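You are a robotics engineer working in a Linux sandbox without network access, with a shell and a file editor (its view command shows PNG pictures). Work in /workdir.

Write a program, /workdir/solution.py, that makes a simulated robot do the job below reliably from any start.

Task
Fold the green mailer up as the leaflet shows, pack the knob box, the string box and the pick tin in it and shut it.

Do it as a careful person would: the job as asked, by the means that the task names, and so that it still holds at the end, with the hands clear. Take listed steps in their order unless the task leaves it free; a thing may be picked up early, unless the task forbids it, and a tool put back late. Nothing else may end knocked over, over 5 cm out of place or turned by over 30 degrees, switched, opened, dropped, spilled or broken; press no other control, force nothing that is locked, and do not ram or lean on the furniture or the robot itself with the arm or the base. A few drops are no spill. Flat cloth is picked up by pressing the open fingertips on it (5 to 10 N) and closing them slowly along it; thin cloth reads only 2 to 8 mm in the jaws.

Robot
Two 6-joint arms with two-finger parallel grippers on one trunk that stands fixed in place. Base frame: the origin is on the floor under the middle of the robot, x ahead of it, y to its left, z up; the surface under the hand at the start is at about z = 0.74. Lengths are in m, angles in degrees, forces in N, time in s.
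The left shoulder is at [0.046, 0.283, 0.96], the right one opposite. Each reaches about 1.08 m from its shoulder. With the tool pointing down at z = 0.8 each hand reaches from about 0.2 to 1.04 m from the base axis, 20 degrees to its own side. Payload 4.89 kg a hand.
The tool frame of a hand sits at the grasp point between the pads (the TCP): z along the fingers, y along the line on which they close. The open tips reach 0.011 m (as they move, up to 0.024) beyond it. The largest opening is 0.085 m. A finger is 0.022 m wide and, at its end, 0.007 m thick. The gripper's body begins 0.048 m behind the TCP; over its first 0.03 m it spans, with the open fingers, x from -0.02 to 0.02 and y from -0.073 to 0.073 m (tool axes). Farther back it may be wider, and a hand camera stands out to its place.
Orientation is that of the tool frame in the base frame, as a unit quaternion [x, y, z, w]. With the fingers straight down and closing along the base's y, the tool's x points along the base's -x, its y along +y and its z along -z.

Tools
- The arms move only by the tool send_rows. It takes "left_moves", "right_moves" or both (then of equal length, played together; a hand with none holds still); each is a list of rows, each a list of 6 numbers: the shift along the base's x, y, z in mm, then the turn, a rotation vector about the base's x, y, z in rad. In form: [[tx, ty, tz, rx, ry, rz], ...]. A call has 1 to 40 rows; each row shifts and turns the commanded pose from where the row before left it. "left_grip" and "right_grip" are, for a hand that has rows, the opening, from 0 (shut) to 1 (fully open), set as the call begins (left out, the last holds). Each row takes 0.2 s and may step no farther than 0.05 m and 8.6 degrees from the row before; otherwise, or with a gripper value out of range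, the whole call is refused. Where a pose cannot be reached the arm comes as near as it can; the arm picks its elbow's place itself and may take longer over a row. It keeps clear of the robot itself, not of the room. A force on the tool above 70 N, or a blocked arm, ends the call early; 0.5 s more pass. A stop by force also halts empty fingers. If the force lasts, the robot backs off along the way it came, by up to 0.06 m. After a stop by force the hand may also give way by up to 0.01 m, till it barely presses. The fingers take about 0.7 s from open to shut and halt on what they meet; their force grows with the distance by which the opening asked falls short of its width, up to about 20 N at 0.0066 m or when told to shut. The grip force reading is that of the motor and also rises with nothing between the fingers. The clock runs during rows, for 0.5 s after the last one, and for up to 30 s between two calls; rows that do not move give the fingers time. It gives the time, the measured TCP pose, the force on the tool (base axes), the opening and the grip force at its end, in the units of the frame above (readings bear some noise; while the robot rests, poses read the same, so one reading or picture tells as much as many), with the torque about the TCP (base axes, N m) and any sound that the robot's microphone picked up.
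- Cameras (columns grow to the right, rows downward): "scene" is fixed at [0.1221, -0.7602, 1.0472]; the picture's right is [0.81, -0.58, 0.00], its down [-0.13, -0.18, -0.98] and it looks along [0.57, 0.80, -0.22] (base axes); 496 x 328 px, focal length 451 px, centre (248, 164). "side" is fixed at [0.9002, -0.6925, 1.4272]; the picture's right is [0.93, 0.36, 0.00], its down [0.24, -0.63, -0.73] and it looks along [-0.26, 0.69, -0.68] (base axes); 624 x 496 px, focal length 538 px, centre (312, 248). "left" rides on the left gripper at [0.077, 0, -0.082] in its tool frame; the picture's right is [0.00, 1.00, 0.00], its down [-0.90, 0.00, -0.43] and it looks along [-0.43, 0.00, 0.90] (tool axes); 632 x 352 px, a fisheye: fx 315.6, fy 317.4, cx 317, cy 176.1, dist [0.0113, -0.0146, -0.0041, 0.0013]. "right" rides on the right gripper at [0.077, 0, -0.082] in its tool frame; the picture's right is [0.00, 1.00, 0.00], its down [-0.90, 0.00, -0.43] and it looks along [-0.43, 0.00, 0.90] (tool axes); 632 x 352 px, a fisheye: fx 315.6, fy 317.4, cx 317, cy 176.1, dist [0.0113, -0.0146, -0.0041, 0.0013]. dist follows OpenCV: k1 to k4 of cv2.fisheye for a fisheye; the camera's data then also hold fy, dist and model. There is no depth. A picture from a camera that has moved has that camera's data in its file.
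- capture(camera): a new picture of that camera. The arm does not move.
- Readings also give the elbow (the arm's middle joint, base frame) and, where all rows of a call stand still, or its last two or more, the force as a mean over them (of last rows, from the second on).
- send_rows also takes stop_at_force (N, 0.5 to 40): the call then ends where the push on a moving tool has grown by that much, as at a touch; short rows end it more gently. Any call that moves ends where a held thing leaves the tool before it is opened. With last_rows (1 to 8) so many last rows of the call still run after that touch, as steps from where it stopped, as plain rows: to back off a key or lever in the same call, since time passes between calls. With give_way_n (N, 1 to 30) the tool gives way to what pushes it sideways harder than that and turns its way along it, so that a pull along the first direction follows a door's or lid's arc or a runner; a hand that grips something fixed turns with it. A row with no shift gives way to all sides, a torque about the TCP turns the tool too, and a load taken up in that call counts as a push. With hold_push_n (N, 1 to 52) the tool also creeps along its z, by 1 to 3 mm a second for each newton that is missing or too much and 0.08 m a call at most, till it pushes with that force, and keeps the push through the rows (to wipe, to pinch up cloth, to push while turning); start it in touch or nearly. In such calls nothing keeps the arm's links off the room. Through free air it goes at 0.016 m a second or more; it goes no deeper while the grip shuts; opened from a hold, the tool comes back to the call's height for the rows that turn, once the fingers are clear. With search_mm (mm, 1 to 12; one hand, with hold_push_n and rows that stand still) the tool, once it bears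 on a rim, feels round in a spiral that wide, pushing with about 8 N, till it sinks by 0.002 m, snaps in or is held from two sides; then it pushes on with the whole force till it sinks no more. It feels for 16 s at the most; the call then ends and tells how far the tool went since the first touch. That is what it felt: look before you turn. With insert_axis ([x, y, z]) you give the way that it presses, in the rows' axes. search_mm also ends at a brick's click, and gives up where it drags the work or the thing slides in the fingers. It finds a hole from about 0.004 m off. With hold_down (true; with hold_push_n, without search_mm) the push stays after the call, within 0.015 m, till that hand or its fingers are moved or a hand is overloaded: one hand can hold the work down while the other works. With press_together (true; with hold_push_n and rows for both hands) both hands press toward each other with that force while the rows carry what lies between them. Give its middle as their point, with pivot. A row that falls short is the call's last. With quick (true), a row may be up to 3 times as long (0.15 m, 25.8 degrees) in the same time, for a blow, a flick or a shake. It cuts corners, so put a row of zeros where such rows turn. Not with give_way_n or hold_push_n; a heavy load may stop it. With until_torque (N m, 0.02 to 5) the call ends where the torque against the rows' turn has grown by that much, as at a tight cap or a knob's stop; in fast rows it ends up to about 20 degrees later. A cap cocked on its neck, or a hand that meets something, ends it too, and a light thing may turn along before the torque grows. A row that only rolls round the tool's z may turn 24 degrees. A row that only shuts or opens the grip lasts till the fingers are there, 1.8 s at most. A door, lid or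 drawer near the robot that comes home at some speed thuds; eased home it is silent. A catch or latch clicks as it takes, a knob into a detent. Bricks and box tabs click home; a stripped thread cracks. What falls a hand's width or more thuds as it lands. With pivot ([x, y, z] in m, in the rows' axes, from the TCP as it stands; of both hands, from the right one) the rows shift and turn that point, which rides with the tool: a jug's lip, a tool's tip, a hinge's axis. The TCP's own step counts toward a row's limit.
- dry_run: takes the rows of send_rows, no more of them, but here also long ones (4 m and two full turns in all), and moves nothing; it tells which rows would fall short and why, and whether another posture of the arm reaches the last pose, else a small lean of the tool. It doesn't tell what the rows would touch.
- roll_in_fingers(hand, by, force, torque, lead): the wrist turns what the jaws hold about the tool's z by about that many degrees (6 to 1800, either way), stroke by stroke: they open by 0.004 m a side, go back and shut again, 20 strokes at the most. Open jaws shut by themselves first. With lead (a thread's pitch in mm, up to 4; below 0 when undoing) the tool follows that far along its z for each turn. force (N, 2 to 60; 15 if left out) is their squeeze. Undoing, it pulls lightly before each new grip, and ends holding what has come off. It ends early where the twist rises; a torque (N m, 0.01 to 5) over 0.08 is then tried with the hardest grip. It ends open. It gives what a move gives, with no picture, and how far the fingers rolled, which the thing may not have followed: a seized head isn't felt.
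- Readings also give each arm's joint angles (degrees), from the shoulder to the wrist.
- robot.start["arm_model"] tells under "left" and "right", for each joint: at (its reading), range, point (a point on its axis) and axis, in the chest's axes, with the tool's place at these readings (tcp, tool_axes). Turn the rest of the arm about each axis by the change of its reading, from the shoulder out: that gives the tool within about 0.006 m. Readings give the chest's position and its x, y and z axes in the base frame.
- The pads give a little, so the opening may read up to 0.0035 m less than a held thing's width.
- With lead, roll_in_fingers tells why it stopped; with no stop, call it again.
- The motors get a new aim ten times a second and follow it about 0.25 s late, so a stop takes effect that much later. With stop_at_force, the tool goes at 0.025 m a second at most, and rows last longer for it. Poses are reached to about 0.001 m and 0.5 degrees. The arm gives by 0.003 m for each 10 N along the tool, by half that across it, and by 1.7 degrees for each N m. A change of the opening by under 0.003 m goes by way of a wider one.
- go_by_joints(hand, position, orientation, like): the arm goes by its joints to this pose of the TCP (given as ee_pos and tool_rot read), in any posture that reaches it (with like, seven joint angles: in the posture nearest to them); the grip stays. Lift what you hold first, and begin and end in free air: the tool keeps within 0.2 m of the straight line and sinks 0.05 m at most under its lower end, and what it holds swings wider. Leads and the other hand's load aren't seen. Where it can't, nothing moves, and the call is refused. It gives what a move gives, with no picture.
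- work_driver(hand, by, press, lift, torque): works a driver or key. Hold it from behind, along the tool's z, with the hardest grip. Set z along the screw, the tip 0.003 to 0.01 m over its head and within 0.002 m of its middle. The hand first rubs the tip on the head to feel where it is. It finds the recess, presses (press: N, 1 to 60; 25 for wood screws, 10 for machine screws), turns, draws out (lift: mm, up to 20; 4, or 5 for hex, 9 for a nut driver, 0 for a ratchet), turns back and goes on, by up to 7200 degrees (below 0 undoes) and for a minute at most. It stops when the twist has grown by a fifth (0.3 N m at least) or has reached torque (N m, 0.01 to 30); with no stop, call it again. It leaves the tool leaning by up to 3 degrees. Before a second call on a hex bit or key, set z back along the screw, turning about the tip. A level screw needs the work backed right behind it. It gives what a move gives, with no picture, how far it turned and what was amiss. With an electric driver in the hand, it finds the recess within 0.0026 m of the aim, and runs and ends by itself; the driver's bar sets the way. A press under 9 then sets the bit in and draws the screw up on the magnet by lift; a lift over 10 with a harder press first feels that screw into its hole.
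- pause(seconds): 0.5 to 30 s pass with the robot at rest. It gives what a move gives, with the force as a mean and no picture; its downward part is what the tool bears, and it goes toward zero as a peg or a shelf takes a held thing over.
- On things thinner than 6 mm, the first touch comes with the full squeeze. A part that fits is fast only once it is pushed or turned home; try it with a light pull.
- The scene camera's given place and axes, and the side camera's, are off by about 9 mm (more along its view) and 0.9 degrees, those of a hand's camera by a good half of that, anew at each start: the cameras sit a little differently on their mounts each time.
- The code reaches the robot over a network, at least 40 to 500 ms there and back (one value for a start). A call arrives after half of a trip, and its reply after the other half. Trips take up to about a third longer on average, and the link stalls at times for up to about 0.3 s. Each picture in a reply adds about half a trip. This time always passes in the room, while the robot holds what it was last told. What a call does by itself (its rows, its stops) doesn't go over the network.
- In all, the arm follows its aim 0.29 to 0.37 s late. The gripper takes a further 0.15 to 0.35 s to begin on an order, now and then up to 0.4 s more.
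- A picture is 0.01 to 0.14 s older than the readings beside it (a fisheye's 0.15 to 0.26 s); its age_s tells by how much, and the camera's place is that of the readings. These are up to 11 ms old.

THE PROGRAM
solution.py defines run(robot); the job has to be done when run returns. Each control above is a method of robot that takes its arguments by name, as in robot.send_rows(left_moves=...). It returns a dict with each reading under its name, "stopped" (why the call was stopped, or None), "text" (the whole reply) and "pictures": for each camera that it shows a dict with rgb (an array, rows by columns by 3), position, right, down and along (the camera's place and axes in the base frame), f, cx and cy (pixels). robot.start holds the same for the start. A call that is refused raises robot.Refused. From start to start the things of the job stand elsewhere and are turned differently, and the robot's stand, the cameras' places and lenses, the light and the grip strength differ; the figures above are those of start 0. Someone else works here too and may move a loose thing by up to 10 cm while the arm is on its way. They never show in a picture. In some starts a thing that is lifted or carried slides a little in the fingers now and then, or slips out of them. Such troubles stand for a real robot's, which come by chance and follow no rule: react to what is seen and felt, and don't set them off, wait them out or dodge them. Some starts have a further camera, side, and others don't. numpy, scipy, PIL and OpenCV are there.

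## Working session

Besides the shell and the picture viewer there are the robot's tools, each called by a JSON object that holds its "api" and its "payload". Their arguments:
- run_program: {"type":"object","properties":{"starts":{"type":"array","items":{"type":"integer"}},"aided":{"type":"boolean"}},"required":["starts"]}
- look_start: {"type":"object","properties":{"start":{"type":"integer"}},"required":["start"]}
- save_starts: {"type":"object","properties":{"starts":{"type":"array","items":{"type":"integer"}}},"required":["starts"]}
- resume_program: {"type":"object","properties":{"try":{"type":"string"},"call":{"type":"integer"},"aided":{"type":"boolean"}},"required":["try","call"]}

Start 0 reads:
clock: 0.0
left_ee_pos: [0.6723, 0.2209, 0.9928]
left_tool_rot: [0.0, 1.0, 0.0, 0.0]
left_force: [0.3, -0.5, -0.4]
left_moment: [-0.01, -0.01, 0.0]
left_gripper_width: 0.0853
left_grasp_force: 0.0
left_joint angles: [6.0, 21.7, 0.0, 86.2, 107.9, 90.0, 6.0]
left_elbow: [0.2157, 0.3954, 1.356]
right_ee_pos: [0.6481, -0.3514, 0.9839]
right_tool_rot: [0.0, 1.0, 0.0, 0.0]
right_force: [-0.3, -0.7, 0.3]
right_moment: [0.01, 0.04, -0.04]
right_gripper_width: 0.0851
right_grasp_force: 0.1
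right_joint angles: [-6.4, 15.3, 0.0, 96.3, 111.5, 90.0, -6.5]
right_elbow: [0.172, -0.4275, 1.3696]
chest position: [0.0001, 0.0001, 0.9601]
chest axes: [[1.0, 0.0004, 0.0], [-0.0004, 1.0, 0.0], [0.0, 0.0, 1.0]]
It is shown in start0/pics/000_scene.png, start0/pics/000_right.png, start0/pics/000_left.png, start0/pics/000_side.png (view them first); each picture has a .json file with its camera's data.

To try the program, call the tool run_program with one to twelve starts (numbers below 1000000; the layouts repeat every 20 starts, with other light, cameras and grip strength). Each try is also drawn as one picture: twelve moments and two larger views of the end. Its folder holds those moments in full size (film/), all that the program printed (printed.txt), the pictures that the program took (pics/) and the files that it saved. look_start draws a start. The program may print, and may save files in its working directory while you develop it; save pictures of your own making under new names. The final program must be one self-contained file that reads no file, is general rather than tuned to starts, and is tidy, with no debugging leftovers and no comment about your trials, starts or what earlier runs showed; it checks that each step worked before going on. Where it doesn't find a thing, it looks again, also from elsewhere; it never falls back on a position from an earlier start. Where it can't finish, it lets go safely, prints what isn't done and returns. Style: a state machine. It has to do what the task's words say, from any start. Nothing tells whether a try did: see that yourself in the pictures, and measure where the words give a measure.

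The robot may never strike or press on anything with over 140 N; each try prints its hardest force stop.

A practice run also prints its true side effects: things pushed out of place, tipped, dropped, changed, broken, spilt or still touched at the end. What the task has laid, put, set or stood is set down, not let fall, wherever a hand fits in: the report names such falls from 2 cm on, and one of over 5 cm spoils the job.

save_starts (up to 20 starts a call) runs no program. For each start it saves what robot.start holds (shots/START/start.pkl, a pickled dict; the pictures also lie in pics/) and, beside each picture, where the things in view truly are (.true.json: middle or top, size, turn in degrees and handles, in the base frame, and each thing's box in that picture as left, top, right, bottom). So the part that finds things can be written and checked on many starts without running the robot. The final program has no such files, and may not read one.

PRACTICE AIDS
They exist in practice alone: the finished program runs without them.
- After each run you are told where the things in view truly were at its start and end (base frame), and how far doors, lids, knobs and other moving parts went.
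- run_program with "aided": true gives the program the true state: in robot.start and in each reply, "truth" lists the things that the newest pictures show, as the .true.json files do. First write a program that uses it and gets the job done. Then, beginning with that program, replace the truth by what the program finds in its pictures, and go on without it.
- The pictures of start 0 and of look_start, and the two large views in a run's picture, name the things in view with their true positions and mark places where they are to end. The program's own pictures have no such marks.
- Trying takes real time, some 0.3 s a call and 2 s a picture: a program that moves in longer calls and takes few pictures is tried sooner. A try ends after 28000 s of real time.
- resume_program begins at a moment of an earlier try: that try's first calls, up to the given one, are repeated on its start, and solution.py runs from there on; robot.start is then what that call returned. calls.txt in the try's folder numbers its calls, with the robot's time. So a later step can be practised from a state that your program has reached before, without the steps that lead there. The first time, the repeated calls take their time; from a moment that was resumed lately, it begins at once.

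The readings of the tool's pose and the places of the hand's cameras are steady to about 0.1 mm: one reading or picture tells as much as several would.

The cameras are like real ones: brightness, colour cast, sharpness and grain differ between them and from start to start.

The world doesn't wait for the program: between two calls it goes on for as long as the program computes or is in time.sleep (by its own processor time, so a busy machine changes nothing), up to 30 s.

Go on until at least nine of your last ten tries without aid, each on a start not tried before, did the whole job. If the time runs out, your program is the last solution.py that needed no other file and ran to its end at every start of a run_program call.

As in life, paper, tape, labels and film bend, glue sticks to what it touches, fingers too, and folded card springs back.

```bash
cd /workdir; ls -laR . | head -50; cat start0/pics/*.json; nproc; free -g; python3 -c "import cv2, scipy, numpy; print(cv2.__version__, scipy.__version__, numpy.__version__)"
```

```text
.:
total 16
drwxr-xr-x  4 agent agent 4096 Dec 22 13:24 .
drwxr-xr-x 22 root  root  4096 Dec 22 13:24 ..
drwxr-xr-x  2 agent agent 4096 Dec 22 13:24 pics
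drwxr-xr-x  3 agent agent 4096 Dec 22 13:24 start0

./pics:
total 8
drwxr-xr-x 2 agent agent 4096 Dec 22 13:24 .
drwxr-xr-x 4 agent agent 4096 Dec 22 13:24 ..

./start0:
total 12
drwxr-xr-x 3 agent agent 4096 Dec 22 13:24 .
drwxr-xr-x 4 agent agent 4096 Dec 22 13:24 ..
drwxr-xr-x 2 agent agent 4096 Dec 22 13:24 pics

./start0/pics:
total 1344
drwxr-xr-x 2 agent agent   4096 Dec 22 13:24 .
drwxr-xr-x 3 agent agent   4096 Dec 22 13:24 ..
-rw-r--r-- 1 agent agent    266 Jan  1  1970 000_left.json
-rw-r--r-- 1 agent agent 298059 Jan  1  1970 000_left.png
-rw-r--r-- 1 agent agent    269 Jan  1  1970 000_right.json
-rw-r--r-- 1 agent agent 317156 Jan  1  1970 000_right.png
-rw-r--r-- 1 agent agent    199 Jan  1  1970 000_scene.json
-rw-r--r-- 1 agent agent 241174 Jan  1  1970 000_scene.png
-rw-r--r-- 1 agent agent    196 Jan  1  1970 000_side.json
-rw-r--r-- 1 agent agent 488130 Jan  1  1970 000_side.png
{"position": [0.5953, 0.2212, 1.0745], "right": [0.0001, 1.0, 0.001], "down": [0.9028, -0.0005, 0.43], "along": [0.43, 0.0008, -0.9028], "f": 315.6, "cx": 317.0, "cy": 176.1, "fy": 317.4, "dist": [0.0113, -0.0146, -0.0041, 0.0013], "model": "fisheye", "age_s": 0.19}{"position": [0.5702, -0.3505, 1.0649], "right": [0.0001, 1.0, 0.0006], "down": [0.9029, -0.0003, 0.43], "along": [0.43, 0.0004, -0.9029], "f": 315.6, "cx": 317.0, "cy": 176.1, "fy": 317.4, "dist": [0.0113, -0.0146, -0.0041, 0.0013], "model": "fisheye", "age_s": 0.229}{"position": [0.1221, -0.7602, 1.0472], "right": [0.8149, -0.5796, 0.0], "down": [-0.1271, -0.1787, -0.9757], "along": [0.5655, 0.7951, -0.2192], "f": 450.6, "cx": 248.0, "cy": 164.0, "age_s": 0.126}{"position": [0.9002, -0.6925, 1.4272], "right": [0.934, 0.3574, 0.0], "down": [0.2426, -0.634, -0.7343], "along": [-0.2624, 0.6858, -0.6789], "f": 538.0,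 "cx": 312.0, "cy": 248.0, "age_s": 0.102}2
               total        used        free      shared  buff/cache   available
Mem:               3           0           3           0           0           3
Swap:              0           0           0
4.12.0 1.16.1 2.3.5
```

View /workdir/start0/pics/000_scene.png

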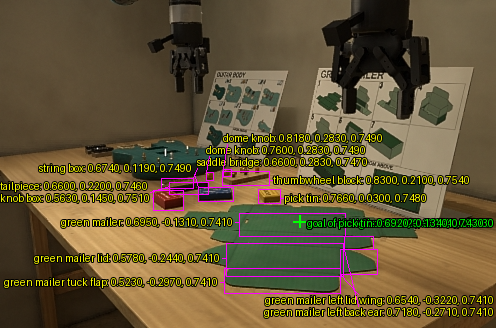

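View /workdir/start0/pics/000_side.png

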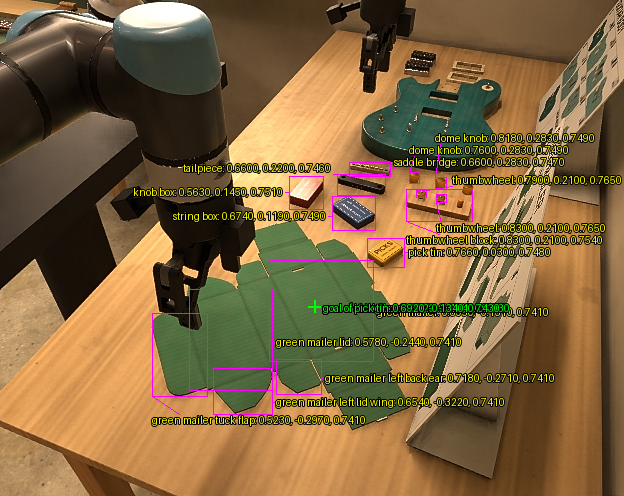

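View /workdir/start0/pics/000_left.png

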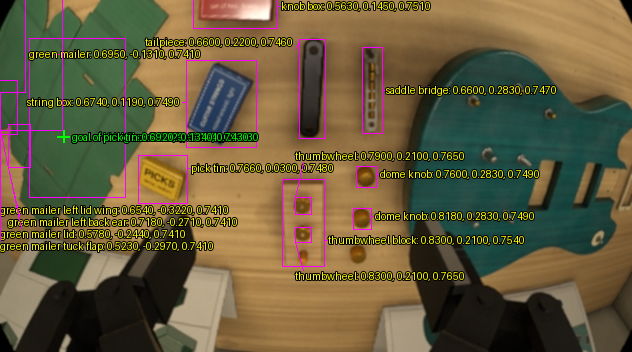

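View /workdir/start0/pics/000_right.png

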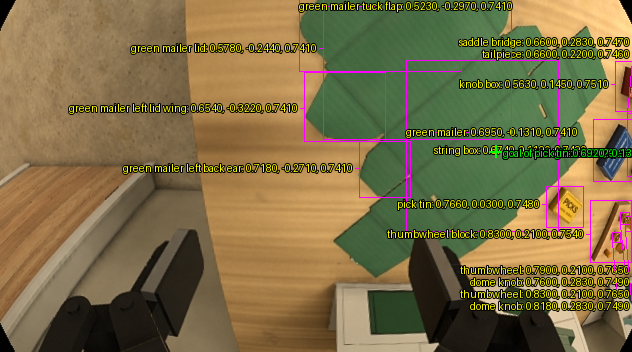

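{"api": "save_starts", "payload": {"starts": [0,1,2,3,4,5,6,7,8,9,10,11,12,13,14,15,16,17,18,19]}}

```text
shots/0: start.pkl, pics/000_scene.true.json, pics/000_right.true.json, pics/000_left.true.json, pics/000_side.true.json
shots/1: start.pkl, pics/000_scene.true.json, pics/000_right.true.json, pics/000_left.true.json, pics/000_side.true.json
shots/2: start.pkl, pics/000_scene.true.json, pics/000_right.true.json, pics/000_left.true.json, pics/000_side.true.json
shots/3: start.pkl, pics/000_scene.true.json, pics/000_right.true.json, pics/000_left.true.json, pics/000_side.true.json
shots/4: start.pkl, pics/000_scene.true.json, pics/000_right.true.json, pics/000_left.true.json, pics/000_side.true.json
shots/5: start.pkl, pics/000_scene.true.json, pics/000_right.true.json, pics/000_left.true.json, pics/000_side.true.json
shots/6: start.pkl, pics/000_scene.true.json, pics/000_right.true.json, pics/000_left.true.json, pics/000_side.true.json
shots/7: start.pkl, pics/000_scene.true.json, pics/000_right.true.json, pics/000_left.true.json, pics/000_side.true.json
shots/8: start.pkl, pics/000_scene.true.json, pics/000_right.true.json, pics/000_left.true.json, pics/000_side.true.json
shots/9: start.pkl, pics/000_scene.true.json, pics/000_right.true.json, pics/000_left.true.json, pics/000_side.true.json
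shots/10: start.pkl, pics/000_scene.true.json, pics/000_right.true.json, pics/000_left.true.json, pics/000_side.true.json
shots/11: start.pkl, pics/000_scene.true.json, pics/000_right.true.json, pics/000_left.true.json, pics/000_side.true.json
shots/12: start.pkl, pics/000_scene.true.json, pics/000_right.true.json, pics/000_left.true.json, pics/000_side.true.json
shots/13: start.pkl, pics/000_scene.true.json, pics/000_right.true.json, pics/000_left.true.json, pics/000_side.true.json
shots/14: start.pkl, pics/000_scene.true.json, pics/000_right.true.json, pics/000_left.true.json, pics/000_side.true.json
shots/15: start.pkl, pics/000_scene.true.json, pics/000_right.true.json, pics/000_left.true.json, pics/000_side.true.json
shots/16: start.pkl, pics/000_scene.true.json, pics/000_right.true.json, pics/000_left.true.json, pics/000_side.true.json
shots/17: start.pkl, pics/000_scene.true.json, pics/000_right.true.json, pics/000_left.true.json, pics/000_side.true.json
shots/18: start.pkl, pics/000_scene.true.json, pics/000_right.true.json, pics/000_left.true.json, pics/000_side.true.json
shots/19: start.pkl, pics/000_scene.true.json, pics/000_right.true.json, pics/000_left.true.json, pics/000_side.true.json
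```

```bash
cd /workdir; ls -la shots/0 shots/0/pics; cat shots/0/pics/000_side.true.json | python3 -m json.tool | head -400; python3 -c "
import pickle
d=pickle.load(open('shots/0/start.pkl','rb'))
for k,v in d.items():
    if k!='pictures': print(k,':',v)
print({k:{a:b for a,b in v.items() if a!='rgb'} for k,v in d['pictures'].items()})
"
```

```text
shots/0:
total 2704
drwxr-xr-x  3 agent agent    4096 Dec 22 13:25 .
drwxr-xr-x 22 agent agent    4096 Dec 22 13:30 ..
drwxr-xr-x  2 agent agent    4096 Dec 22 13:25 pics
-rw-r--r--  1 agent agent 2756595 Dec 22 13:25 start.pkl

shots/0/pics:
total 1300
drwxr-xr-x 2 agent agent   4096 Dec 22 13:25 .
drwxr-xr-x 3 agent agent   4096 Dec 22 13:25 ..
-rw-r--r-- 1 agent agent    266 Jan  1  1970 000_left.json
-rw-r--r-- 1 agent agent 277575 Jan  1  1970 000_left.png
-rw-r--r-- 1 agent agent   2963 Jan  1  1970 000_left.true.json
-rw-r--r-- 1 agent agent    269 Jan  1  1970 000_right.json
-rw-r--r-- 1 agent agent 297816 Jan  1  1970 000_right.png
-rw-r--r-- 1 agent agent   2973 Jan  1  1970 000_right.true.json
-rw-r--r-- 1 agent agent    199 Jan  1  1970 000_scene.json
-rw-r--r-- 1 agent agent 228105 Jan  1  1970 000_scene.png
-rw-r--r-- 1 agent agent   2919 Jan  1  1970 000_scene.true.json
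-rw-r--r-- 1 agent agent    196 Jan  1  1970 000_side.json
-rw-r--r-- 1 agent agent 479912 Jan  1  1970 000_side.png
-rw-r--r-- 1 agent agent   2977 Jan  1  1970 000_side.true.json
{
    "time_s": 0.0,
    "things": [
        {
            "name": "green mailer",
            "centre": [
                0.695,
                -0.131,
                0.741
            ],
            "size": [
                0.196,
                0.103,
                0.003
            ],
            "yaw": 134.0,
            "tilt": 0,
            "foot_top_z": [
                0.74,
                0.743
            ],
            "box": [
                269,
                260,
                373,
                361
            ]
        },
        {
            "name": "knob box",
            "centre": [
                0.563,
                0.145,
                0.751
            ],
            "size": [
                0.074,
                0.044,
                0.022
            ],
            "yaw": 85.0,
            "tilt": 0,
            "foot_top_z": [
                0.74,
                0.762
            ],
            "box": [
                289,
                176,
                323,
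                209
            ]
        },
        {
            "name": "green mailer inside",
            "top": [
                0.692,
                -0.134,
                0.743
            ],
            "size": [
                0.152,
                0.076
            ],
            "yaw": 134.0
        },
        {
            "name": "string box",
            "centre": [
                0.674,
                0.119,
                0.749
            ],
            "size": [
                0.078,
                0.046,
                0.018
            ],
            "yaw": 151.0,
            "tilt": 0,
            "foot_top_z": [
                0.74,
                0.758
            ],
            "box": [
                332,
                196,
                375,
                230
            ]
        },
        {
            "name": "pick tin",
            "centre": [
                0.766,
                0.03,
                0.748
            ],
            "size": [
                0.06,
                0.04,
                0.017
            ],
            "yaw": 64.0,
            "tilt": 0,
            "foot_top_z": [
                0.74,
                0.757
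            ],
            "box": [
                367,
                238,
                404,
                267
            ]
        },
        {
            "name": "green mailer left lid wing",
            "centre": [
                0.654,
                -0.322,
                0.741
            ],
            "handles": [
                [
                    0.662,
                    -0.345,
                    0.741
                ]
            ],
            "moves": "turns",
            "axis": [
                -0.72,
                -0.69,
                0.0
            ],
            "pivot": [
                0.64,
                -0.305,
                0.741
            ],
            "now": 0.0,
            "shut_open": [
                90.0,
                0.0
            ],
            "box": [
                213,
                368,
                272,
                414
            ]
        },
        {
            "name": "tailpiece",
            "centre": [
                0.66,
                0.22,
                0.746
            ],
            "size": [
                0.022,
                0.106,
                0.013
            ],
            "yaw": -93.0,
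            "tilt": 0,
            "foot_top_z": [
                0.74,
                0.753
            ],
            "box": [
                337,
                174,
                385,
                195
            ]
        },
        {
            "name": "saddle bridge",
            "centre": [
                0.66,
                0.283,
                0.747
            ],
            "size": [
                0.015,
                0.091,
                0.014
            ],
            "yaw": -87.0,
            "tilt": 0,
            "foot_top_z": [
                0.74,
                0.753
            ],
            "box": [
                349,
                162,
                390,
                176
            ]
        },
        {
            "name": "thumbwheel",
            "centre": [
                0.79,
                0.21,
                0.765
            ],
            "size": [
                0.02,
                0.02,
                0.006
            ],
            "yaw": -90.0,
            "tilt": 0,
            "foot_top_z": [
                0.762,
                0.767
            ],
            "box": [
                416,
                190,
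                426,
                197
            ]
        },
        {
            "name": "green mailer left back ear",
            "centre": [
                0.718,
                -0.271,
                0.741
            ],
            "handles": [
                [
                    0.733,
                    -0.281,
                    0.741
                ]
            ],
            "moves": "turns",
            "axis": [
                -0.72,
                -0.69,
                0.0
            ],
            "pivot": [
                0.701,
                -0.256,
                0.741
            ],
            "now": 0.0,
            "shut_open": [
                90.0,
                0.0
            ],
            "box": [
                276,
                359,
                321,
                394
            ]
        },
        {
            "name": "dome knob",
            "centre": [
                0.76,
                0.283,
                0.749
            ],
            "size": [
                0.021,
                0.021,
                0.018
            ],
            "yaw": -90.0,
            "tilt": 0,
            "foot_top_z": [
                0.74,
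                0.758
            ],
            "box": [
                409,
                172,
                419,
                183
            ]
        },
        {
            "name": "green mailer lid",
            "centre": [
                0.578,
                -0.244,
                0.741
            ],
            "moves": "turns",
            "axis": [
                -0.69,
                0.72,
                0.0
            ],
            "pivot": [
                0.614,
                -0.209,
                0.741
            ],
            "now": -0.0,
            "shut_open": [
                90.0,
                0.0
            ],
            "box": [
                189,
                289,
                272,
                390
            ]
        },
        {
            "name": "thumbwheel",
            "centre": [
                0.83,
                0.21,
                0.765
            ],
            "size": [
                0.02,
                0.02,
                0.006
            ],
            "yaw": -90.0,
            "tilt": 0,
            "foot_top_z": [
                0.762,
                0.767
            ],
            "box": [
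                436,
                194,
                446,
                202
            ]
        },
        {
            "name": "green mailer tuck flap",
            "centre": [
                0.523,
                -0.297,
                0.741
            ],
            "handles": [
                [
                    0.509,
                    -0.31,
                    0.741
                ]
            ],
            "moves": "turns",
            "axis": [
                -0.69,
                0.72,
                0.0
            ],
            "pivot": [
                0.542,
                -0.278,
                0.741
            ],
            "now": -0.0,
            "shut_open": [
                90.0,
                0.0
            ],
            "box": [
                152,
                313,
                207,
                396
            ]
        },
        {
            "name": "dome knob",
            "centre": [
                0.818,
                0.283,
                0.749
            ],
            "size": [
                0.021,
                0.021,
                0.018
            ],
            "yaw": -90.0,
            "tilt": 0,
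            "foot_top_z": [
                0.74,
                0.758
            ],
stopped : None
text : clock: 0.0
left_ee_pos: [0.6723, 0.2209, 0.9928]
left_tool_rot: [0.0, 1.0, 0.0, 0.0]
left_force: [0.3, -0.5, -0.4]
left_moment: [-0.01, -0.01, 0.0]
left_gripper_width: 0.0853
left_grasp_force: 0.0
left_joint angles: [6.0, 21.7, 0.0, 86.2, 107.9, 90.0, 6.0]
left_elbow: [0.2157, 0.3954, 1.356]
right_ee_pos: [0.6481, -0.3514, 0.9839]
right_tool_rot: [0.0, 1.0, 0.0, 0.0]
right_force: [-0.3, -0.7, 0.3]
right_moment: [0.01, 0.04, -0.04]
right_gripper_width: 0.0851
right_grasp_force: 0.1
right_joint angles: [-6.4, 15.3, 0.0, 96.3, 111.5, 90.0, -6.5]
right_elbow: [0.172, -0.4275, 1.3696]
chest position: [0.0001, 0.0001, 0.9601]
chest axes: [[1.0, 0.0004, 0.0], [-0.0004, 1.0, 0.0], [0.0, 0.0, 1.0]]
clock : 0.0
left_ee_pos : [0.6723, 0.2209, 0.9928]
left_tool_rot : [0.0, 1.0, 0.0, 0.0]
left_force : [0.3, -0.5, -0.4]
left_moment : [-0.01, -0.01, 0.0]
left_gripper_width : 0.0853
left_grasp_force : 0.0
left_joint angles : [6.0, 21.7, 0.0, 86.2, 107.9, 90.0, 6.0]
left_elbow : [0.2157, 0.3954, 1.356]
right_ee_pos : [0.6481, -0.3514, 0.9839]
right_tool_rot : [0.0, 1.0, 0.0, 0.0]
right_force : [-0.3, -0.7, 0.3]
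right_moment : [0.01, 0.04, -0.04]
right_gripper_width : 0.0851
right_grasp_force : 0.1
right_joint angles : [-6.4, 15.3, 0.0, 96.3, 111.5, 90.0, -6.5]
right_elbow : [0.172, -0.4275, 1.3696]
chest position : [0.0001, 0.0001, 0.9601]
chest axes : [[1.0, 0.0004, 0.0], [-0.0004, 1.0, 0.0], [0.0, 0.0, 1.0]]
arm_model : {'left': {'at': [6.0, 21.65, 0.0, 86.21, 107.86, 90.0, 6.03], 'range': [[-170.0, 170.0], [-95.0, 112.0], [0.0, 0.0], [2.0, 164.0], [-66.0, 273.0], [-170.0, 170.0], [-175.0, 175.0]], 'point': [[0.06, 0.42, 0.0], [0.0456, 0.2828, 0.0], [0.0456, 0.2828, 0.0], [0.2152, 0.3966, 0.395], [0.5863, 0.3576, 0.2748], [0.573, 0.2313, 0.2748], [0.6725, 0.2208, 0.1748]], 'axis': [[0.0, 0.0, -1.0], [0.1046, 0.9945, 0.0], [0.0, 0.0, 0.0], [0.1046, 0.9945, 0.0], [-0.1046, -0.9945, 0.0], [0.9945, -0.1046, 0.0], [0.0, 0.0, 1.0]], 'slides': [False, False, False, False, False, False, False], 'tcp': [0.6725, 0.2208, 0.0327], 'tool_axes': [[-1.0, -0.0004, 0.0], [-0.0004, 1.0, 0.0], [0.0, 0.0, -1.0]]}, 'right': {'at': [-6.45, 15.27, 0.0, 96.27, 111.54, 90.01, -6.47], 'range': [[-170.0, 170.0], [-95.0, 112.0], [0.0, 0.0], [2.0, 164.0], [-66.0, 273.0], [-170.0, 170.0], [-175.0, 175.0]], 'point': [[0.06, -0.42, 0.0], [0.0755, -0.2829, 0.0], [0.0755, -0.2829, 0.0], [0.172, -0.4256, 0.41], [0.5343, -0.4666, 0.2661], [0.5486, -0.3404, 0.2661], [0.648, -0.3516, 0.1661]], 'axis': [[0.0, 0.0, 1.0], [0.1123, 0.9937, 0.0], [0.0, 0.0, 0.0], [0.1123, 0.9937, 0.0], [-0.1123, -0.9937, 0.0], [-0.9937, 0.1123, 0.0], [0.0, -0.0002, -1.0]], 'slides': [False, False, False, False, False, False, False], 'tcp': [0.648, -0.3517, 0.024], 'tool_axes': [[-1.0, -0.0004, 0.0], [-0.0004, 1.0, -0.0002], [0.0, -0.0002, -1.0]]}}
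{'scene': {'position': array([ 0.1221, -0.7602,  1.0472]), 'right': array([ 0.8149, -0.5796,  0.    ]), 'down': array([-0.1271, -0.1787, -0.9757]), 'along': array([ 0.5655,  0.7951, -0.2192]), 'f': 450.6, 'cx': 248.0, 'cy': 164.0, 'age_s': 0.126}, 'right': {'position': array([ 0.5702, -0.3505,  1.0649]), 'right': array([1.e-04, 1.e+00, 6.e-04]), 'down': array([ 9.029e-01, -3.000e-04,  4.300e-01]), 'along': array([ 4.300e-01,  4.000e-04, -9.029e-01]), 'f': 315.6, 'cx': 317.0, 'cy': 176.1, 'fy': 317.4, 'dist': array([ 0.0113, -0.0146, -0.0041,  0.0013]), 'model': 'fisheye', 'age_s': 0.229}, 'left': {'position': array([0.5953, 0.2212, 1.0745]), 'right': array([1.e-04, 1.e+00, 1.e-03]), 'down': array([ 9.028e-01, -5.000e-04,  4.300e-01]), 'along': array([ 4.300e-01,  8.000e-04, -9.028e-01]), 'f': 315.6, 'cx': 317.0, 'cy': 176.1, 'fy': 317.4, 'dist': array([ 0.0113, -0.0146, -0.0041,  0.0013]), 'model': 'fisheye', 'age_s': 0.19}, 'side': {'position': array([ 0.9002, -0.6925,  1.4272]), 'right': array([0.934 , 0.3574, 0.    ]), 'down': array([ 0.2426, -0.634 , -0.7343]), 'along': array([-0.2624,  0.6858, -0.6789]), 'f': 538.0, 'cx': 312.0, 'cy': 248.0, 'age_s': 0.102}}
```

```bash
cd /workdir; python3 -c "
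import json,glob
for s in range(20):
    seen={}
    for f in glob.glob(f'shots/{s}/pics/*.true.json'):
        for t in json.load(open(f))['things']:
            t=dict(t); t.pop('box',None)
            seen[t['name']]=t
    print('---',s)
    for n,t in seen.items():
        if s==0 or n in ('green mailer','green mailer inside','knob box','string box','pick tin'):
            print(t)
    print(list(seen))
"
mkdir -p work
python3 -c "
from PIL import Image
import glob
for cam in ['side','scene']:
  for k in range(2):
    ims=[Image.open(f'shots/{s}/pics/000_{cam}.png') for s in range(k*10,k*10+10)]
    W,H=624,496
    M=Image.new('RGB',(W*3,H*4))
    for i,im in enumerate(ims): M.paste(im,((i%3)*W,(i//3)*H))
    M.save(f'work/m_{cam}{k}.png')
    print([im.size for im in ims])
"
```

```text
--- 0
{'name': 'green mailer', 'centre': [0.695, -0.131, 0.741], 'size': [0.196, 0.103, 0.003], 'yaw': 134.0, 'tilt': 0, 'foot_top_z': [0.74, 0.743]}
{'name': 'knob box', 'centre': [0.563, 0.145, 0.751], 'size': [0.074, 0.044, 0.022], 'yaw': 85.0, 'tilt': 0, 'foot_top_z': [0.74, 0.762]}
{'name': 'green mailer inside', 'top': [0.692, -0.134, 0.743], 'size': [0.152, 0.076], 'yaw': 134.0}
{'name': 'string box', 'centre': [0.674, 0.119, 0.749], 'size': [0.078, 0.046, 0.018], 'yaw': 151.0, 'tilt': 0, 'foot_top_z': [0.74, 0.758]}
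{'name': 'pick tin', 'centre': [0.766, 0.03, 0.748], 'size': [0.06, 0.04, 0.017], 'yaw': 64.0, 'tilt': 0, 'foot_top_z': [0.74, 0.757]}
{'name': 'green mailer left lid wing', 'centre': [0.654, -0.322, 0.741], 'handles': [[0.662, -0.345, 0.741]], 'moves': 'turns', 'axis': [-0.72, -0.69, 0.0], 'pivot': [0.64, -0.305, 0.741], 'now': 0.0, 'shut_open': [90.0, 0.0]}
{'name': 'tailpiece', 'centre': [0.66, 0.22, 0.746], 'size': [0.022, 0.106, 0.013], 'yaw': -93.0, 'tilt': 0, 'foot_top_z': [0.74, 0.753]}
{'name': 'saddle bridge', 'centre': [0.66, 0.283, 0.747], 'size': [0.015, 0.091, 0.014], 'yaw': -87.0, 'tilt': 0, 'foot_top_z': [0.74, 0.753]}
{'name': 'thumbwheel', 'centre': [0.83, 0.21, 0.765], 'size': [0.02, 0.02, 0.006], 'yaw': -90.0, 'tilt': 0, 'foot_top_z': [0.762, 0.767]}
{'name': 'green mailer left back ear', 'centre': [0.718, -0.271, 0.741], 'handles': [[0.733, -0.281, 0.741]], 'moves': 'turns', 'axis': [-0.72, -0.69, 0.0], 'pivot': [0.701, -0.256, 0.741], 'now': 0.0, 'shut_open': [90.0, 0.0]}
{'name': 'dome knob', 'centre': [0.818, 0.283, 0.749], 'size': [0.021, 0.021, 0.018], 'yaw': -90.0, 'tilt': 0, 'foot_top_z': [0.74, 0.758]}
{'name': 'green mailer lid', 'centre': [0.578, -0.244, 0.741], 'moves': 'turns', 'axis': [-0.69, 0.72, 0.0], 'pivot': [0.614, -0.209, 0.741], 'now': -0.0, 'shut_open': [90.0, 0.0]}
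{'name': 'green mailer tuck flap', 'centre': [0.523, -0.297, 0.741], 'handles': [[0.509, -0.31, 0.741]], 'moves': 'turns', 'axis': [-0.69, 0.72, 0.0], 'pivot': [0.542, -0.278, 0.741], 'now': -0.0, 'shut_open': [90.0, 0.0]}
{'name': 'thumbwheel block', 'centre': [0.83, 0.21, 0.754], 'size': [0.048, 0.124, 0.029], 'yaw': -90.0, 'tilt': 0, 'foot_top_z': [0.74, 0.769]}
['green mailer', 'knob box', 'green mailer inside', 'string box', 'pick tin', 'green mailer left lid wing', 'tailpiece', 'saddle bridge', 'thumbwheel', 'green mailer left back ear', 'dome knob', 'green mailer lid', 'green mailer tuck flap', 'thumbwheel block']
--- 1
{'name': 'green mailer', 'centre': [0.635, -0.074, 0.741], 'size': [0.196, 0.103, 0.003], 'yaw': -100.0, 'tilt': 0, 'foot_top_z': [0.74, 0.743]}
{'name': 'knob box', 'centre': [0.542, 0.2, 0.751], 'size': [0.074, 0.044, 0.022], 'yaw': -157.0, 'tilt': 0, 'foot_top_z': [0.74, 0.762]}
{'name': 'green mailer inside', 'top': [0.639, -0.075, 0.743], 'size': [0.152, 0.076], 'yaw': -100.0}
{'name': 'string box', 'centre': [0.8, 0.252, 0.749], 'size': [0.078, 0.046, 0.018], 'yaw': 34.0, 'tilt': 0, 'foot_top_z': [0.74, 0.758]}
{'name': 'pick tin', 'centre': [0.78, 0.137, 0.748], 'size': [0.06, 0.04, 0.017], 'yaw': 134.0, 'tilt': 0, 'foot_top_z': [0.74, 0.757]}
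['green mailer', 'knob box', 'green mailer inside', 'string box', 'pick tin', 'tailpiece', 'thumbwheel', 'saddle bridge', 'dome knob', 'thumbwheel block', 'switch tip', 'green mailer left inner wall', 'green mailer left wall top']
--- 2
{'name': 'green mailer', 'centre': [0.721, -0.076, 0.741], 'size': [0.196, 0.103, 0.003], 'yaw': 75.0, 'tilt': 0, 'foot_top_z': [0.74, 0.743]}
{'name': 'knob box', 'centre': [0.962, -0.126, 0.751], 'size': [0.074, 0.044, 0.022], 'yaw': -82.0, 'tilt': 0, 'foot_top_z': [0.74, 0.762]}
{'name': 'green mailer inside', 'top': [0.717, -0.074, 0.743], 'size': [0.152, 0.076], 'yaw': 75.0}
{'name': 'string box', 'centre': [0.679, 0.175, 0.749], 'size': [0.078, 0.046, 0.018], 'yaw': 74.0, 'tilt': 0, 'foot_top_z': [0.74, 0.758]}
{'name': 'pick tin', 'centre': [0.913, 0.027, 0.748], 'size': [0.06, 0.04, 0.017], 'yaw': -16.0, 'tilt': 0, 'foot_top_z': [0.74, 0.757]}
['green mailer', 'knob box', 'green mailer inside', 'string box', 'pick tin', 'green mailer right lid wing', 'green mailer right back ear', 'green mailer left inner wall', 'green mailer right inner wall', 'green mailer left wall top', 'green mailer right wall top', 'green mailer right outer wall', 'green mailer tuck flap', 'green mailer left outer wall', 'green mailer lid', 'green mailer left back ear']
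--- 3
{'name': 'green mailer', 'centre': [0.614, -0.218, 0.741], 'size': [0.196, 0.103, 0.003], 'yaw': -22.0, 'tilt': 0, 'foot_top_z': [0.74, 0.743]}
{'name': 'knob box', 'centre': [0.462, 0.084, 0.751], 'size': [0.074, 0.044, 0.022], 'yaw': -78.0, 'tilt': 0, 'foot_top_z': [0.74, 0.762]}
{'name': 'green mailer inside', 'top': [0.616, -0.214, 0.743], 'size': [0.152, 0.076], 'yaw': -22.0}
{'name': 'string box', 'centre': [0.442, 0.206, 0.749], 'size': [0.078, 0.046, 0.018], 'yaw': -22.0, 'tilt': 0, 'foot_top_z': [0.74, 0.758]}
{'name': 'pick tin', 'centre': [0.8, 0.121, 0.748], 'size': [0.06, 0.04, 0.017], 'yaw': 50.0, 'tilt': 0, 'foot_top_z': [0.74, 0.757]}
['green mailer', 'knob box', 'green mailer inside', 'string box', 'pick tin', 'thumbwheel', 'tailpiece', 'dome knob', 'thumbwheel block', 'switch tip', 'saddle bridge', 'green mailer front wall', 'green mailer back wall']
--- 4
{'name': 'green mailer', 'centre': [0.61, -0.15, 0.741], 'size': [0.196, 0.103, 0.003], 'yaw': 58.0, 'tilt': 0, 'foot_top_z': [0.74, 0.743]}
{'name': 'knob box', 'centre': [0.558, 0.242, 0.751], 'size': [0.074, 0.044, 0.022], 'yaw': 15.0, 'tilt': 0, 'foot_top_z': [0.74, 0.762]}
{'name': 'green mailer inside', 'top': [0.606, -0.148, 0.743], 'size': [0.152, 0.076], 'yaw': 58.0}
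{'name': 'string box', 'centre': [0.712, 0.243, 0.749], 'size': [0.078, 0.046, 0.018], 'yaw': -102.0, 'tilt': 0, 'foot_top_z': [0.74, 0.758]}
{'name': 'pick tin', 'centre': [0.753, 0.131, 0.748], 'size': [0.06, 0.04, 0.017], 'yaw': 79.0, 'tilt': 0, 'foot_top_z': [0.74, 0.757]}
['green mailer', 'knob box', 'green mailer inside', 'string box', 'pick tin', 'tailpiece', 'saddle bridge', 'green mailer left front ear', 'green mailer left outer wall', 'green mailer left wall top', 'green mailer left inner wall', 'green mailer front wall', 'green mailer left back ear', 'thumbwheel', 'dome knob', 'green mailer back wall']
--- 5
{'name': 'green mailer', 'centre': [0.509, -0.044, 0.741], 'size': [0.196, 0.103, 0.003], 'yaw': -144.0, 'tilt': 0, 'foot_top_z': [0.74, 0.743]}
{'name': 'knob box', 'centre': [0.568, 0.183, 0.751], 'size': [0.074, 0.044, 0.022], 'yaw': -51.0, 'tilt': 0, 'foot_top_z': [0.74, 0.762]}
{'name': 'green mailer inside', 'top': [0.512, -0.047, 0.743], 'size': [0.152, 0.076], 'yaw': -144.0}
{'name': 'string box', 'centre': [0.419, 0.13, 0.749], 'size': [0.078, 0.046, 0.018], 'yaw': -63.0, 'tilt': 0, 'foot_top_z': [0.74, 0.758]}
{'name': 'pick tin', 'centre': [0.777, 0.044, 0.748], 'size': [0.06, 0.04, 0.017], 'yaw': 73.0, 'tilt': 0, 'foot_top_z': [0.74, 0.757]}
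['green mailer', 'knob box', 'green mailer inside', 'string box', 'pick tin', 'tailpiece', 'green mailer right lid wing', 'thumbwheel', 'saddle bridge', 'green mailer lid', 'green mailer tuck flap', 'dome knob', 'green mailer right back ear', 'green mailer back wall', 'thumbwheel block']
--- 6
{'name': 'green mailer', 'centre': [0.66, -0.083, 0.741], 'size': [0.196, 0.103, 0.003], 'yaw': 71.0, 'tilt': 0, 'foot_top_z': [0.74, 0.743]}
{'name': 'knob box', 'centre': [0.459, 0.192, 0.751], 'size': [0.074, 0.044, 0.022], 'yaw': -141.0, 'tilt': 0, 'foot_top_z': [0.74, 0.762]}
{'name': 'green mailer inside', 'top': [0.656, -0.082, 0.743], 'size': [0.152, 0.076], 'yaw': 71.0}
{'name': 'string box', 'centre': [0.489, 0.293, 0.749], 'size': [0.078, 0.046, 0.018], 'yaw': -105.0, 'tilt': 0, 'foot_top_z': [0.74, 0.758]}
{'name': 'pick tin', 'centre': [0.725, 0.19, 0.748], 'size': [0.06, 0.04, 0.017], 'yaw': -100.0, 'tilt': 0, 'foot_top_z': [0.74, 0.757]}
['green mailer', 'knob box', 'green mailer inside', 'string box', 'pick tin', 'green mailer left front ear', 'green mailer left outer wall', 'green mailer left wall top', 'green mailer left inner wall', 'green mailer left back ear', 'green mailer front wall', 'tailpiece', 'saddle bridge', 'thumbwheel', 'green mailer back wall', 'dome knob']
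--- 7
{'name': 'green mailer', 'centre': [0.524, -0.118, 0.741], 'size': [0.196, 0.103, 0.003], 'yaw': 179.0, 'tilt': 0, 'foot_top_z': [0.74, 0.743]}
{'name': 'knob box', 'centre': [0.771, 0.133, 0.751], 'size': [0.074, 0.044, 0.022], 'yaw': 107.0, 'tilt': 0, 'foot_top_z': [0.74, 0.762]}
{'name': 'green mailer inside', 'top': [0.524, -0.122, 0.743], 'size': [0.152, 0.076], 'yaw': 179.0}
{'name': 'string box', 'centre': [0.52, 0.144, 0.749], 'size': [0.078, 0.046, 0.018], 'yaw': -153.0, 'tilt': 0, 'foot_top_z': [0.74, 0.758]}
{'name': 'pick tin', 'centre': [0.62, 0.142, 0.748], 'size': [0.06, 0.04, 0.017], 'yaw': 7.0, 'tilt': 0, 'foot_top_z': [0.74, 0.757]}
['green mailer', 'knob box', 'green mailer inside', 'string box', 'pick tin', 'green mailer lid', 'green mailer left lid wing', 'green mailer back wall', 'green mailer tuck flap', 'green mailer left back ear', 'green mailer right lid wing', 'saddle bridge', 'tailpiece', 'green mailer right back ear', 'green mailer left outer wall', 'dome knob']
--- 8
{'name': 'green mailer', 'centre': [0.444, -0.223, 0.741], 'size': [0.196, 0.103, 0.003], 'yaw': -126.0, 'tilt': 0, 'foot_top_z': [0.74, 0.743]}
{'name': 'knob box', 'centre': [0.736, 0.028, 0.751], 'size': [0.074, 0.044, 0.022], 'yaw': -93.0, 'tilt': 0, 'foot_top_z': [0.74, 0.762]}
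{'name': 'green mailer inside', 'top': [0.447, -0.225, 0.743], 'size': [0.152, 0.076], 'yaw': -126.0}
{'name': 'string box', 'centre': [0.592, 0.126, 0.749], 'size': [0.078, 0.046, 0.018], 'yaw': 99.0, 'tilt': 0, 'foot_top_z': [0.74, 0.758]}
{'name': 'pick tin', 'centre': [0.459, 0.042, 0.748], 'size': [0.06, 0.04, 0.017], 'yaw': 109.0, 'tilt': 0, 'foot_top_z': [0.74, 0.757]}
['green mailer', 'knob box', 'green mailer inside', 'string box', 'pick tin', 'thumbwheel', 'switch tip', 'thumbwheel block', 'dome knob', 'tailpiece', 'saddle bridge', 'green mailer back wall', 'green mailer lid']
--- 9
{'name': 'green mailer', 'centre': [0.539, -0.17, 0.741], 'size': [0.196, 0.103, 0.003], 'yaw': 50.0, 'tilt': 0, 'foot_top_z': [0.74, 0.743]}
{'name': 'knob box', 'centre': [0.555, 0.136, 0.751], 'size': [0.074, 0.044, 0.022], 'yaw': -38.0, 'tilt': 0, 'foot_top_z': [0.74, 0.762]}
{'name': 'green mailer inside', 'top': [0.536, -0.168, 0.743], 'size': [0.152, 0.076], 'yaw': 50.0}
{'name': 'string box', 'centre': [0.799, 0.172, 0.749], 'size': [0.078, 0.046, 0.018], 'yaw': -91.0, 'tilt': 0, 'foot_top_z': [0.74, 0.758]}
{'name': 'pick tin', 'centre': [0.726, 0.119, 0.748], 'size': [0.06, 0.04, 0.017], 'yaw': -3.0, 'tilt': 0, 'foot_top_z': [0.74, 0.757]}
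['green mailer', 'knob box', 'green mailer inside', 'string box', 'pick tin', 'green mailer front wall', 'green mailer back wall', 'green mailer left outer wall', 'green mailer left front ear', 'green mailer left back ear', 'green mailer left wall top', 'green mailer right outer wall', 'green mailer right front ear', 'green mailer right back ear', 'green mailer lid', 'tailpiece']
--- 10
{'name': 'green mailer', 'centre': [0.556, -0.23, 0.741], 'size': [0.196, 0.103, 0.003], 'yaw': -81.0, 'tilt': 0, 'foot_top_z': [0.74, 0.743]}
{'name': 'knob box', 'centre': [0.591, 0.124, 0.751], 'size': [0.074, 0.044, 0.022], 'yaw': -76.0, 'tilt': 0, 'foot_top_z': [0.74, 0.762]}
{'name': 'green mailer inside', 'top': [0.56, -0.23, 0.743], 'size': [0.152, 0.076], 'yaw': -81.0}
{'name': 'string box', 'centre': [0.722, 0.016, 0.749], 'size': [0.078, 0.046, 0.018], 'yaw': -145.0, 'tilt': 0, 'foot_top_z': [0.74, 0.758]}
{'name': 'pick tin', 'centre': [0.748, 0.111, 0.748], 'size': [0.06, 0.04, 0.017], 'yaw': -124.0, 'tilt': 0, 'foot_top_z': [0.74, 0.757]}
['green mailer', 'knob box', 'green mailer inside', 'string box', 'pick tin', 'thumbwheel', 'green mailer right inner wall', 'switch tip', 'green mailer right wall top', 'dome knob', 'thumbwheel block', 'green mailer right back ear', 'tailpiece', 'green mailer right outer wall']
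--- 11
{'name': 'green mailer', 'centre': [0.57, -0.145, 0.741], 'size': [0.196, 0.103, 0.003], 'yaw': -150.0, 'tilt': 0, 'foot_top_z': [0.74, 0.743]}
{'name': 'knob box', 'centre': [0.459, 0.082, 0.751], 'size': [0.074, 0.044, 0.022], 'yaw': -58.0, 'tilt': 0, 'foot_top_z': [0.74, 0.762]}
{'name': 'green mailer inside', 'top': [0.572, -0.149, 0.743], 'size': [0.152, 0.076], 'yaw': -150.0}
{'name': 'string box', 'centre': [0.572, 0.17, 0.749], 'size': [0.078, 0.046, 0.018], 'yaw': 167.0, 'tilt': 0, 'foot_top_z': [0.74, 0.758]}
{'name': 'pick tin', 'centre': [0.79, 0.1, 0.748], 'size': [0.06, 0.04, 0.017], 'yaw': 7.0, 'tilt': 0, 'foot_top_z': [0.74, 0.757]}
['green mailer', 'knob box', 'green mailer inside', 'string box', 'pick tin', 'thumbwheel', 'dome knob', 'tailpiece', 'saddle bridge', 'thumbwheel block', 'switch tip', 'green mailer lid', 'green mailer right lid wing', 'green mailer tuck flap']
--- 12
{'name': 'green mailer', 'centre': [0.691, -0.154, 0.741], 'size': [0.196, 0.103, 0.003], 'yaw': 108.0, 'tilt': 0, 'foot_top_z': [0.74, 0.743]}
{'name': 'knob box', 'centre': [0.805, 0.001, 0.751], 'size': [0.074, 0.044, 0.022], 'yaw': 169.0, 'tilt': 0, 'foot_top_z': [0.74, 0.762]}
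{'name': 'green mailer inside', 'top': [0.687, -0.156, 0.743], 'size': [0.152, 0.076], 'yaw': 108.0}
{'name': 'string box', 'centre': [0.387, 0.073, 0.749], 'size': [0.078, 0.046, 0.018], 'yaw': 78.0, 'tilt': 0, 'foot_top_z': [0.74, 0.758]}
{'name': 'pick tin', 'centre': [0.778, 0.086, 0.748], 'size': [0.06, 0.04, 0.017], 'yaw': 147.0, 'tilt': 0, 'foot_top_z': [0.74, 0.757]}
['green mailer', 'knob box', 'green mailer inside', 'string box', 'pick tin', 'green mailer left lid wing', 'green mailer left back ear', 'tailpiece', 'green mailer left inner wall', 'green mailer left wall top', 'green mailer left outer wall', 'saddle bridge', 'green mailer lid', 'green mailer back wall', 'green mailer tuck flap', 'thumbwheel']
--- 13
{'name': 'green mailer', 'centre': [0.719, -0.035, 0.741], 'size': [0.196, 0.103, 0.003], 'yaw': 131.0, 'tilt': 0, 'foot_top_z': [0.74, 0.743]}
{'name': 'knob box', 'centre': [0.537, 0.198, 0.751], 'size': [0.074, 0.044, 0.022], 'yaw': -47.0, 'tilt': 0, 'foot_top_z': [0.74, 0.762]}
{'name': 'green mailer inside', 'top': [0.716, -0.038, 0.743], 'size': [0.152, 0.076], 'yaw': 131.0}
{'name': 'string box', 'centre': [0.666, 0.298, 0.749], 'size': [0.078, 0.046, 0.018], 'yaw': -81.0, 'tilt': 0, 'foot_top_z': [0.74, 0.758]}
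{'name': 'pick tin', 'centre': [0.825, 0.222, 0.748], 'size': [0.06, 0.04, 0.017], 'yaw': 112.0, 'tilt': 0, 'foot_top_z': [0.74, 0.757]}
['green mailer', 'knob box', 'green mailer inside', 'string box', 'pick tin', 'green mailer lid', 'green mailer tuck flap', 'green mailer right lid wing', 'tailpiece', 'green mailer back wall', 'green mailer right back ear', 'saddle bridge', 'green mailer left lid wing', 'thumbwheel', 'green mailer left back ear', 'green mailer right inner wall']
--- 14
{'name': 'green mailer', 'centre': [0.493, -0.163, 0.741], 'size': [0.196, 0.103, 0.003], 'yaw': -82.0, 'tilt': 0, 'foot_top_z': [0.74, 0.743]}
{'name': 'knob box', 'centre': [0.46, 0.192, 0.751], 'size': [0.074, 0.044, 0.022], 'yaw': -141.0, 'tilt': 0, 'foot_top_z': [0.74, 0.762]}
{'name': 'green mailer inside', 'top': [0.497, -0.163, 0.743], 'size': [0.152, 0.076], 'yaw': -82.0}
{'name': 'string box', 'centre': [0.725, 0.044, 0.749], 'size': [0.078, 0.046, 0.018], 'yaw': 26.0, 'tilt': 0, 'foot_top_z': [0.74, 0.758]}
{'name': 'pick tin', 'centre': [0.621, 0.091, 0.748], 'size': [0.06, 0.04, 0.017], 'yaw': 115.0, 'tilt': 0, 'foot_top_z': [0.74, 0.757]}
['green mailer', 'knob box', 'green mailer inside', 'string box', 'pick tin', 'green mailer right back ear', 'green mailer right wall top', 'green mailer right outer wall', 'green mailer right lid wing', 'green mailer right inner wall', 'green mailer back wall', 'green mailer right front ear', 'green mailer lid', 'saddle bridge', 'tailpiece', 'dome knob']
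--- 15
{'name': 'green mailer', 'centre': [0.66, -0.166, 0.741], 'size': [0.196, 0.103, 0.003], 'yaw': -125.0, 'tilt': 0, 'foot_top_z': [0.74, 0.743]}
{'name': 'knob box', 'centre': [0.577, 0.099, 0.751], 'size': [0.074, 0.044, 0.022], 'yaw': -138.0, 'tilt': 0, 'foot_top_z': [0.74, 0.762]}
{'name': 'green mailer inside', 'top': [0.663, -0.168, 0.743], 'size': [0.152, 0.076], 'yaw': -125.0}
{'name': 'string box', 'centre': [0.686, 0.131, 0.749], 'size': [0.078, 0.046, 0.018], 'yaw': 0.0, 'tilt': 0, 'foot_top_z': [0.74, 0.758]}
{'name': 'pick tin', 'centre': [0.834, 0.119, 0.748], 'size': [0.06, 0.04, 0.017], 'yaw': 91.0, 'tilt': 0, 'foot_top_z': [0.74, 0.757]}
['green mailer', 'knob box', 'green mailer inside', 'string box', 'pick tin', 'tailpiece', 'saddle bridge', 'thumbwheel', 'green mailer back wall', 'green mailer right back ear', 'dome knob', 'green mailer right outer wall', 'green mailer lid', 'green mailer right lid wing', 'green mailer right wall top']
--- 16
{'name': 'green mailer', 'centre': [0.48, -0.156, 0.741], 'size': [0.196, 0.103, 0.003], 'yaw': -81.0, 'tilt': 0, 'foot_top_z': [0.74, 0.743]}
{'name': 'knob box', 'centre': [0.541, 0.128, 0.751], 'size': [0.074, 0.044, 0.022], 'yaw': 80.0, 'tilt': 0, 'foot_top_z': [0.74, 0.762]}
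{'name': 'green mailer inside', 'top': [0.484, -0.156, 0.743], 'size': [0.152, 0.076], 'yaw': -81.0}
{'name': 'string box', 'centre': [0.64, 0.177, 0.749], 'size': [0.078, 0.046, 0.018], 'yaw': 0.0, 'tilt': 0, 'foot_top_z': [0.74, 0.758]}
{'name': 'pick tin', 'centre': [0.421, 0.128, 0.748], 'size': [0.06, 0.04, 0.017], 'yaw': 144.0, 'tilt': 0, 'foot_top_z': [0.74, 0.757]}
['green mailer', 'knob box', 'green mailer inside', 'string box', 'pick tin', 'thumbwheel', 'green mailer right back ear', 'green mailer right outer wall', 'green mailer back wall', 'green mailer right wall top', 'green mailer right lid wing', 'switch tip', 'thumbwheel block', 'green mailer right inner wall', 'green mailer lid']
--- 17
{'name': 'green mailer', 'centre': [0.486, -0.126, 0.741], 'size': [0.196, 0.103, 0.003], 'yaw': 13.0, 'tilt': 0, 'foot_top_z': [0.74, 0.743]}
{'name': 'knob box', 'centre': [0.678, 0.069, 0.751], 'size': [0.074, 0.044, 0.022], 'yaw': 173.0, 'tilt': 0, 'foot_top_z': [0.74, 0.762]}
{'name': 'green mailer inside', 'top': [0.485, -0.122, 0.743], 'size': [0.152, 0.076], 'yaw': 13.0}
{'name': 'string box', 'centre': [0.489, 0.221, 0.749], 'size': [0.078, 0.046, 0.018], 'yaw': 135.0, 'tilt': 0, 'foot_top_z': [0.74, 0.758]}
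{'name': 'pick tin', 'centre': [0.734, 0.208, 0.748], 'size': [0.06, 0.04, 0.017], 'yaw': -152.0, 'tilt': 0, 'foot_top_z': [0.74, 0.757]}
['green mailer', 'knob box', 'green mailer inside', 'string box', 'pick tin', 'thumbwheel', 'switch tip', 'thumbwheel block', 'dome knob', 'tailpiece', 'green mailer right front ear', 'saddle bridge', 'green mailer front wall']
--- 18
{'name': 'green mailer', 'centre': [0.546, -0.188, 0.741], 'size': [0.196, 0.103, 0.003], 'yaw': 44.0, 'tilt': 0, 'foot_top_z': [0.74, 0.743]}
{'name': 'knob box', 'centre': [0.504, 0.175, 0.751], 'size': [0.074, 0.044, 0.022], 'yaw': -87.0, 'tilt': 0, 'foot_top_z': [0.74, 0.762]}
{'name': 'green mailer inside', 'top': [0.544, -0.185, 0.743], 'size': [0.152, 0.076], 'yaw': 44.0}
{'name': 'string box', 'centre': [0.65, 0.091, 0.749], 'size': [0.078, 0.046, 0.018], 'yaw': -112.0, 'tilt': 0, 'foot_top_z': [0.74, 0.758]}
{'name': 'pick tin', 'centre': [0.75, 0.121, 0.748], 'size': [0.06, 0.04, 0.017], 'yaw': 137.0, 'tilt': 0, 'foot_top_z': [0.74, 0.757]}
['green mailer', 'knob box', 'green mailer inside', 'string box', 'pick tin', 'green mailer front wall', 'tailpiece', 'green mailer right front ear', 'saddle bridge', 'thumbwheel', 'green mailer right outer wall', 'green mailer left front ear', 'green mailer right wall top', 'dome knob', 'green mailer right inner wall']
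--- 19
{'name': 'green mailer', 'centre': [0.629, -0.132, 0.741], 'size': [0.196, 0.103, 0.003], 'yaw': 126.0, 'tilt': 0, 'foot_top_z': [0.74, 0.743]}
{'name': 'knob box', 'centre': [0.427, 0.125, 0.751], 'size': [0.074, 0.044, 0.022], 'yaw': -171.0, 'tilt': 0, 'foot_top_z': [0.74, 0.762]}
{'name': 'green mailer inside', 'top': [0.626, -0.135, 0.743], 'size': [0.152, 0.076], 'yaw': 126.0}
{'name': 'string box', 'centre': [0.616, 0.179, 0.749], 'size': [0.078, 0.046, 0.018], 'yaw': 9.0, 'tilt': 0, 'foot_top_z': [0.74, 0.758]}
{'name': 'pick tin', 'centre': [0.78, 0.157, 0.748], 'size': [0.06, 0.04, 0.017], 'yaw': -86.0, 'tilt': 0, 'foot_top_z': [0.74, 0.757]}
['green mailer', 'knob box', 'green mailer inside', 'string box', 'pick tin', 'thumbwheel', 'dome knob', 'saddle bridge', 'tailpiece', 'thumbwheel block', 'switch tip', 'green mailer lid', 'green mailer tuck flap']
[(624, 496), (624, 496), (624, 496), (624, 496), (624, 496), (624, 496), (624, 496), (624, 496), (624, 496), (624, 496)]
[(624, 496), (624, 496), (624, 496), (624, 496), (624, 496), (624, 496), (624, 496), (624, 496), (624, 496), (624, 496)]
[(496, 328), (496, 328), (496, 328), (496, 328), (496, 328), (496, 328), (496, 328), (496, 328), (496, 328), (496, 328)]
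[(496, 328), (496, 328), (496, 328), (496, 328), (496, 328), (496, 328), (496, 328), (496, 328), (496, 328), (496, 328)]
```

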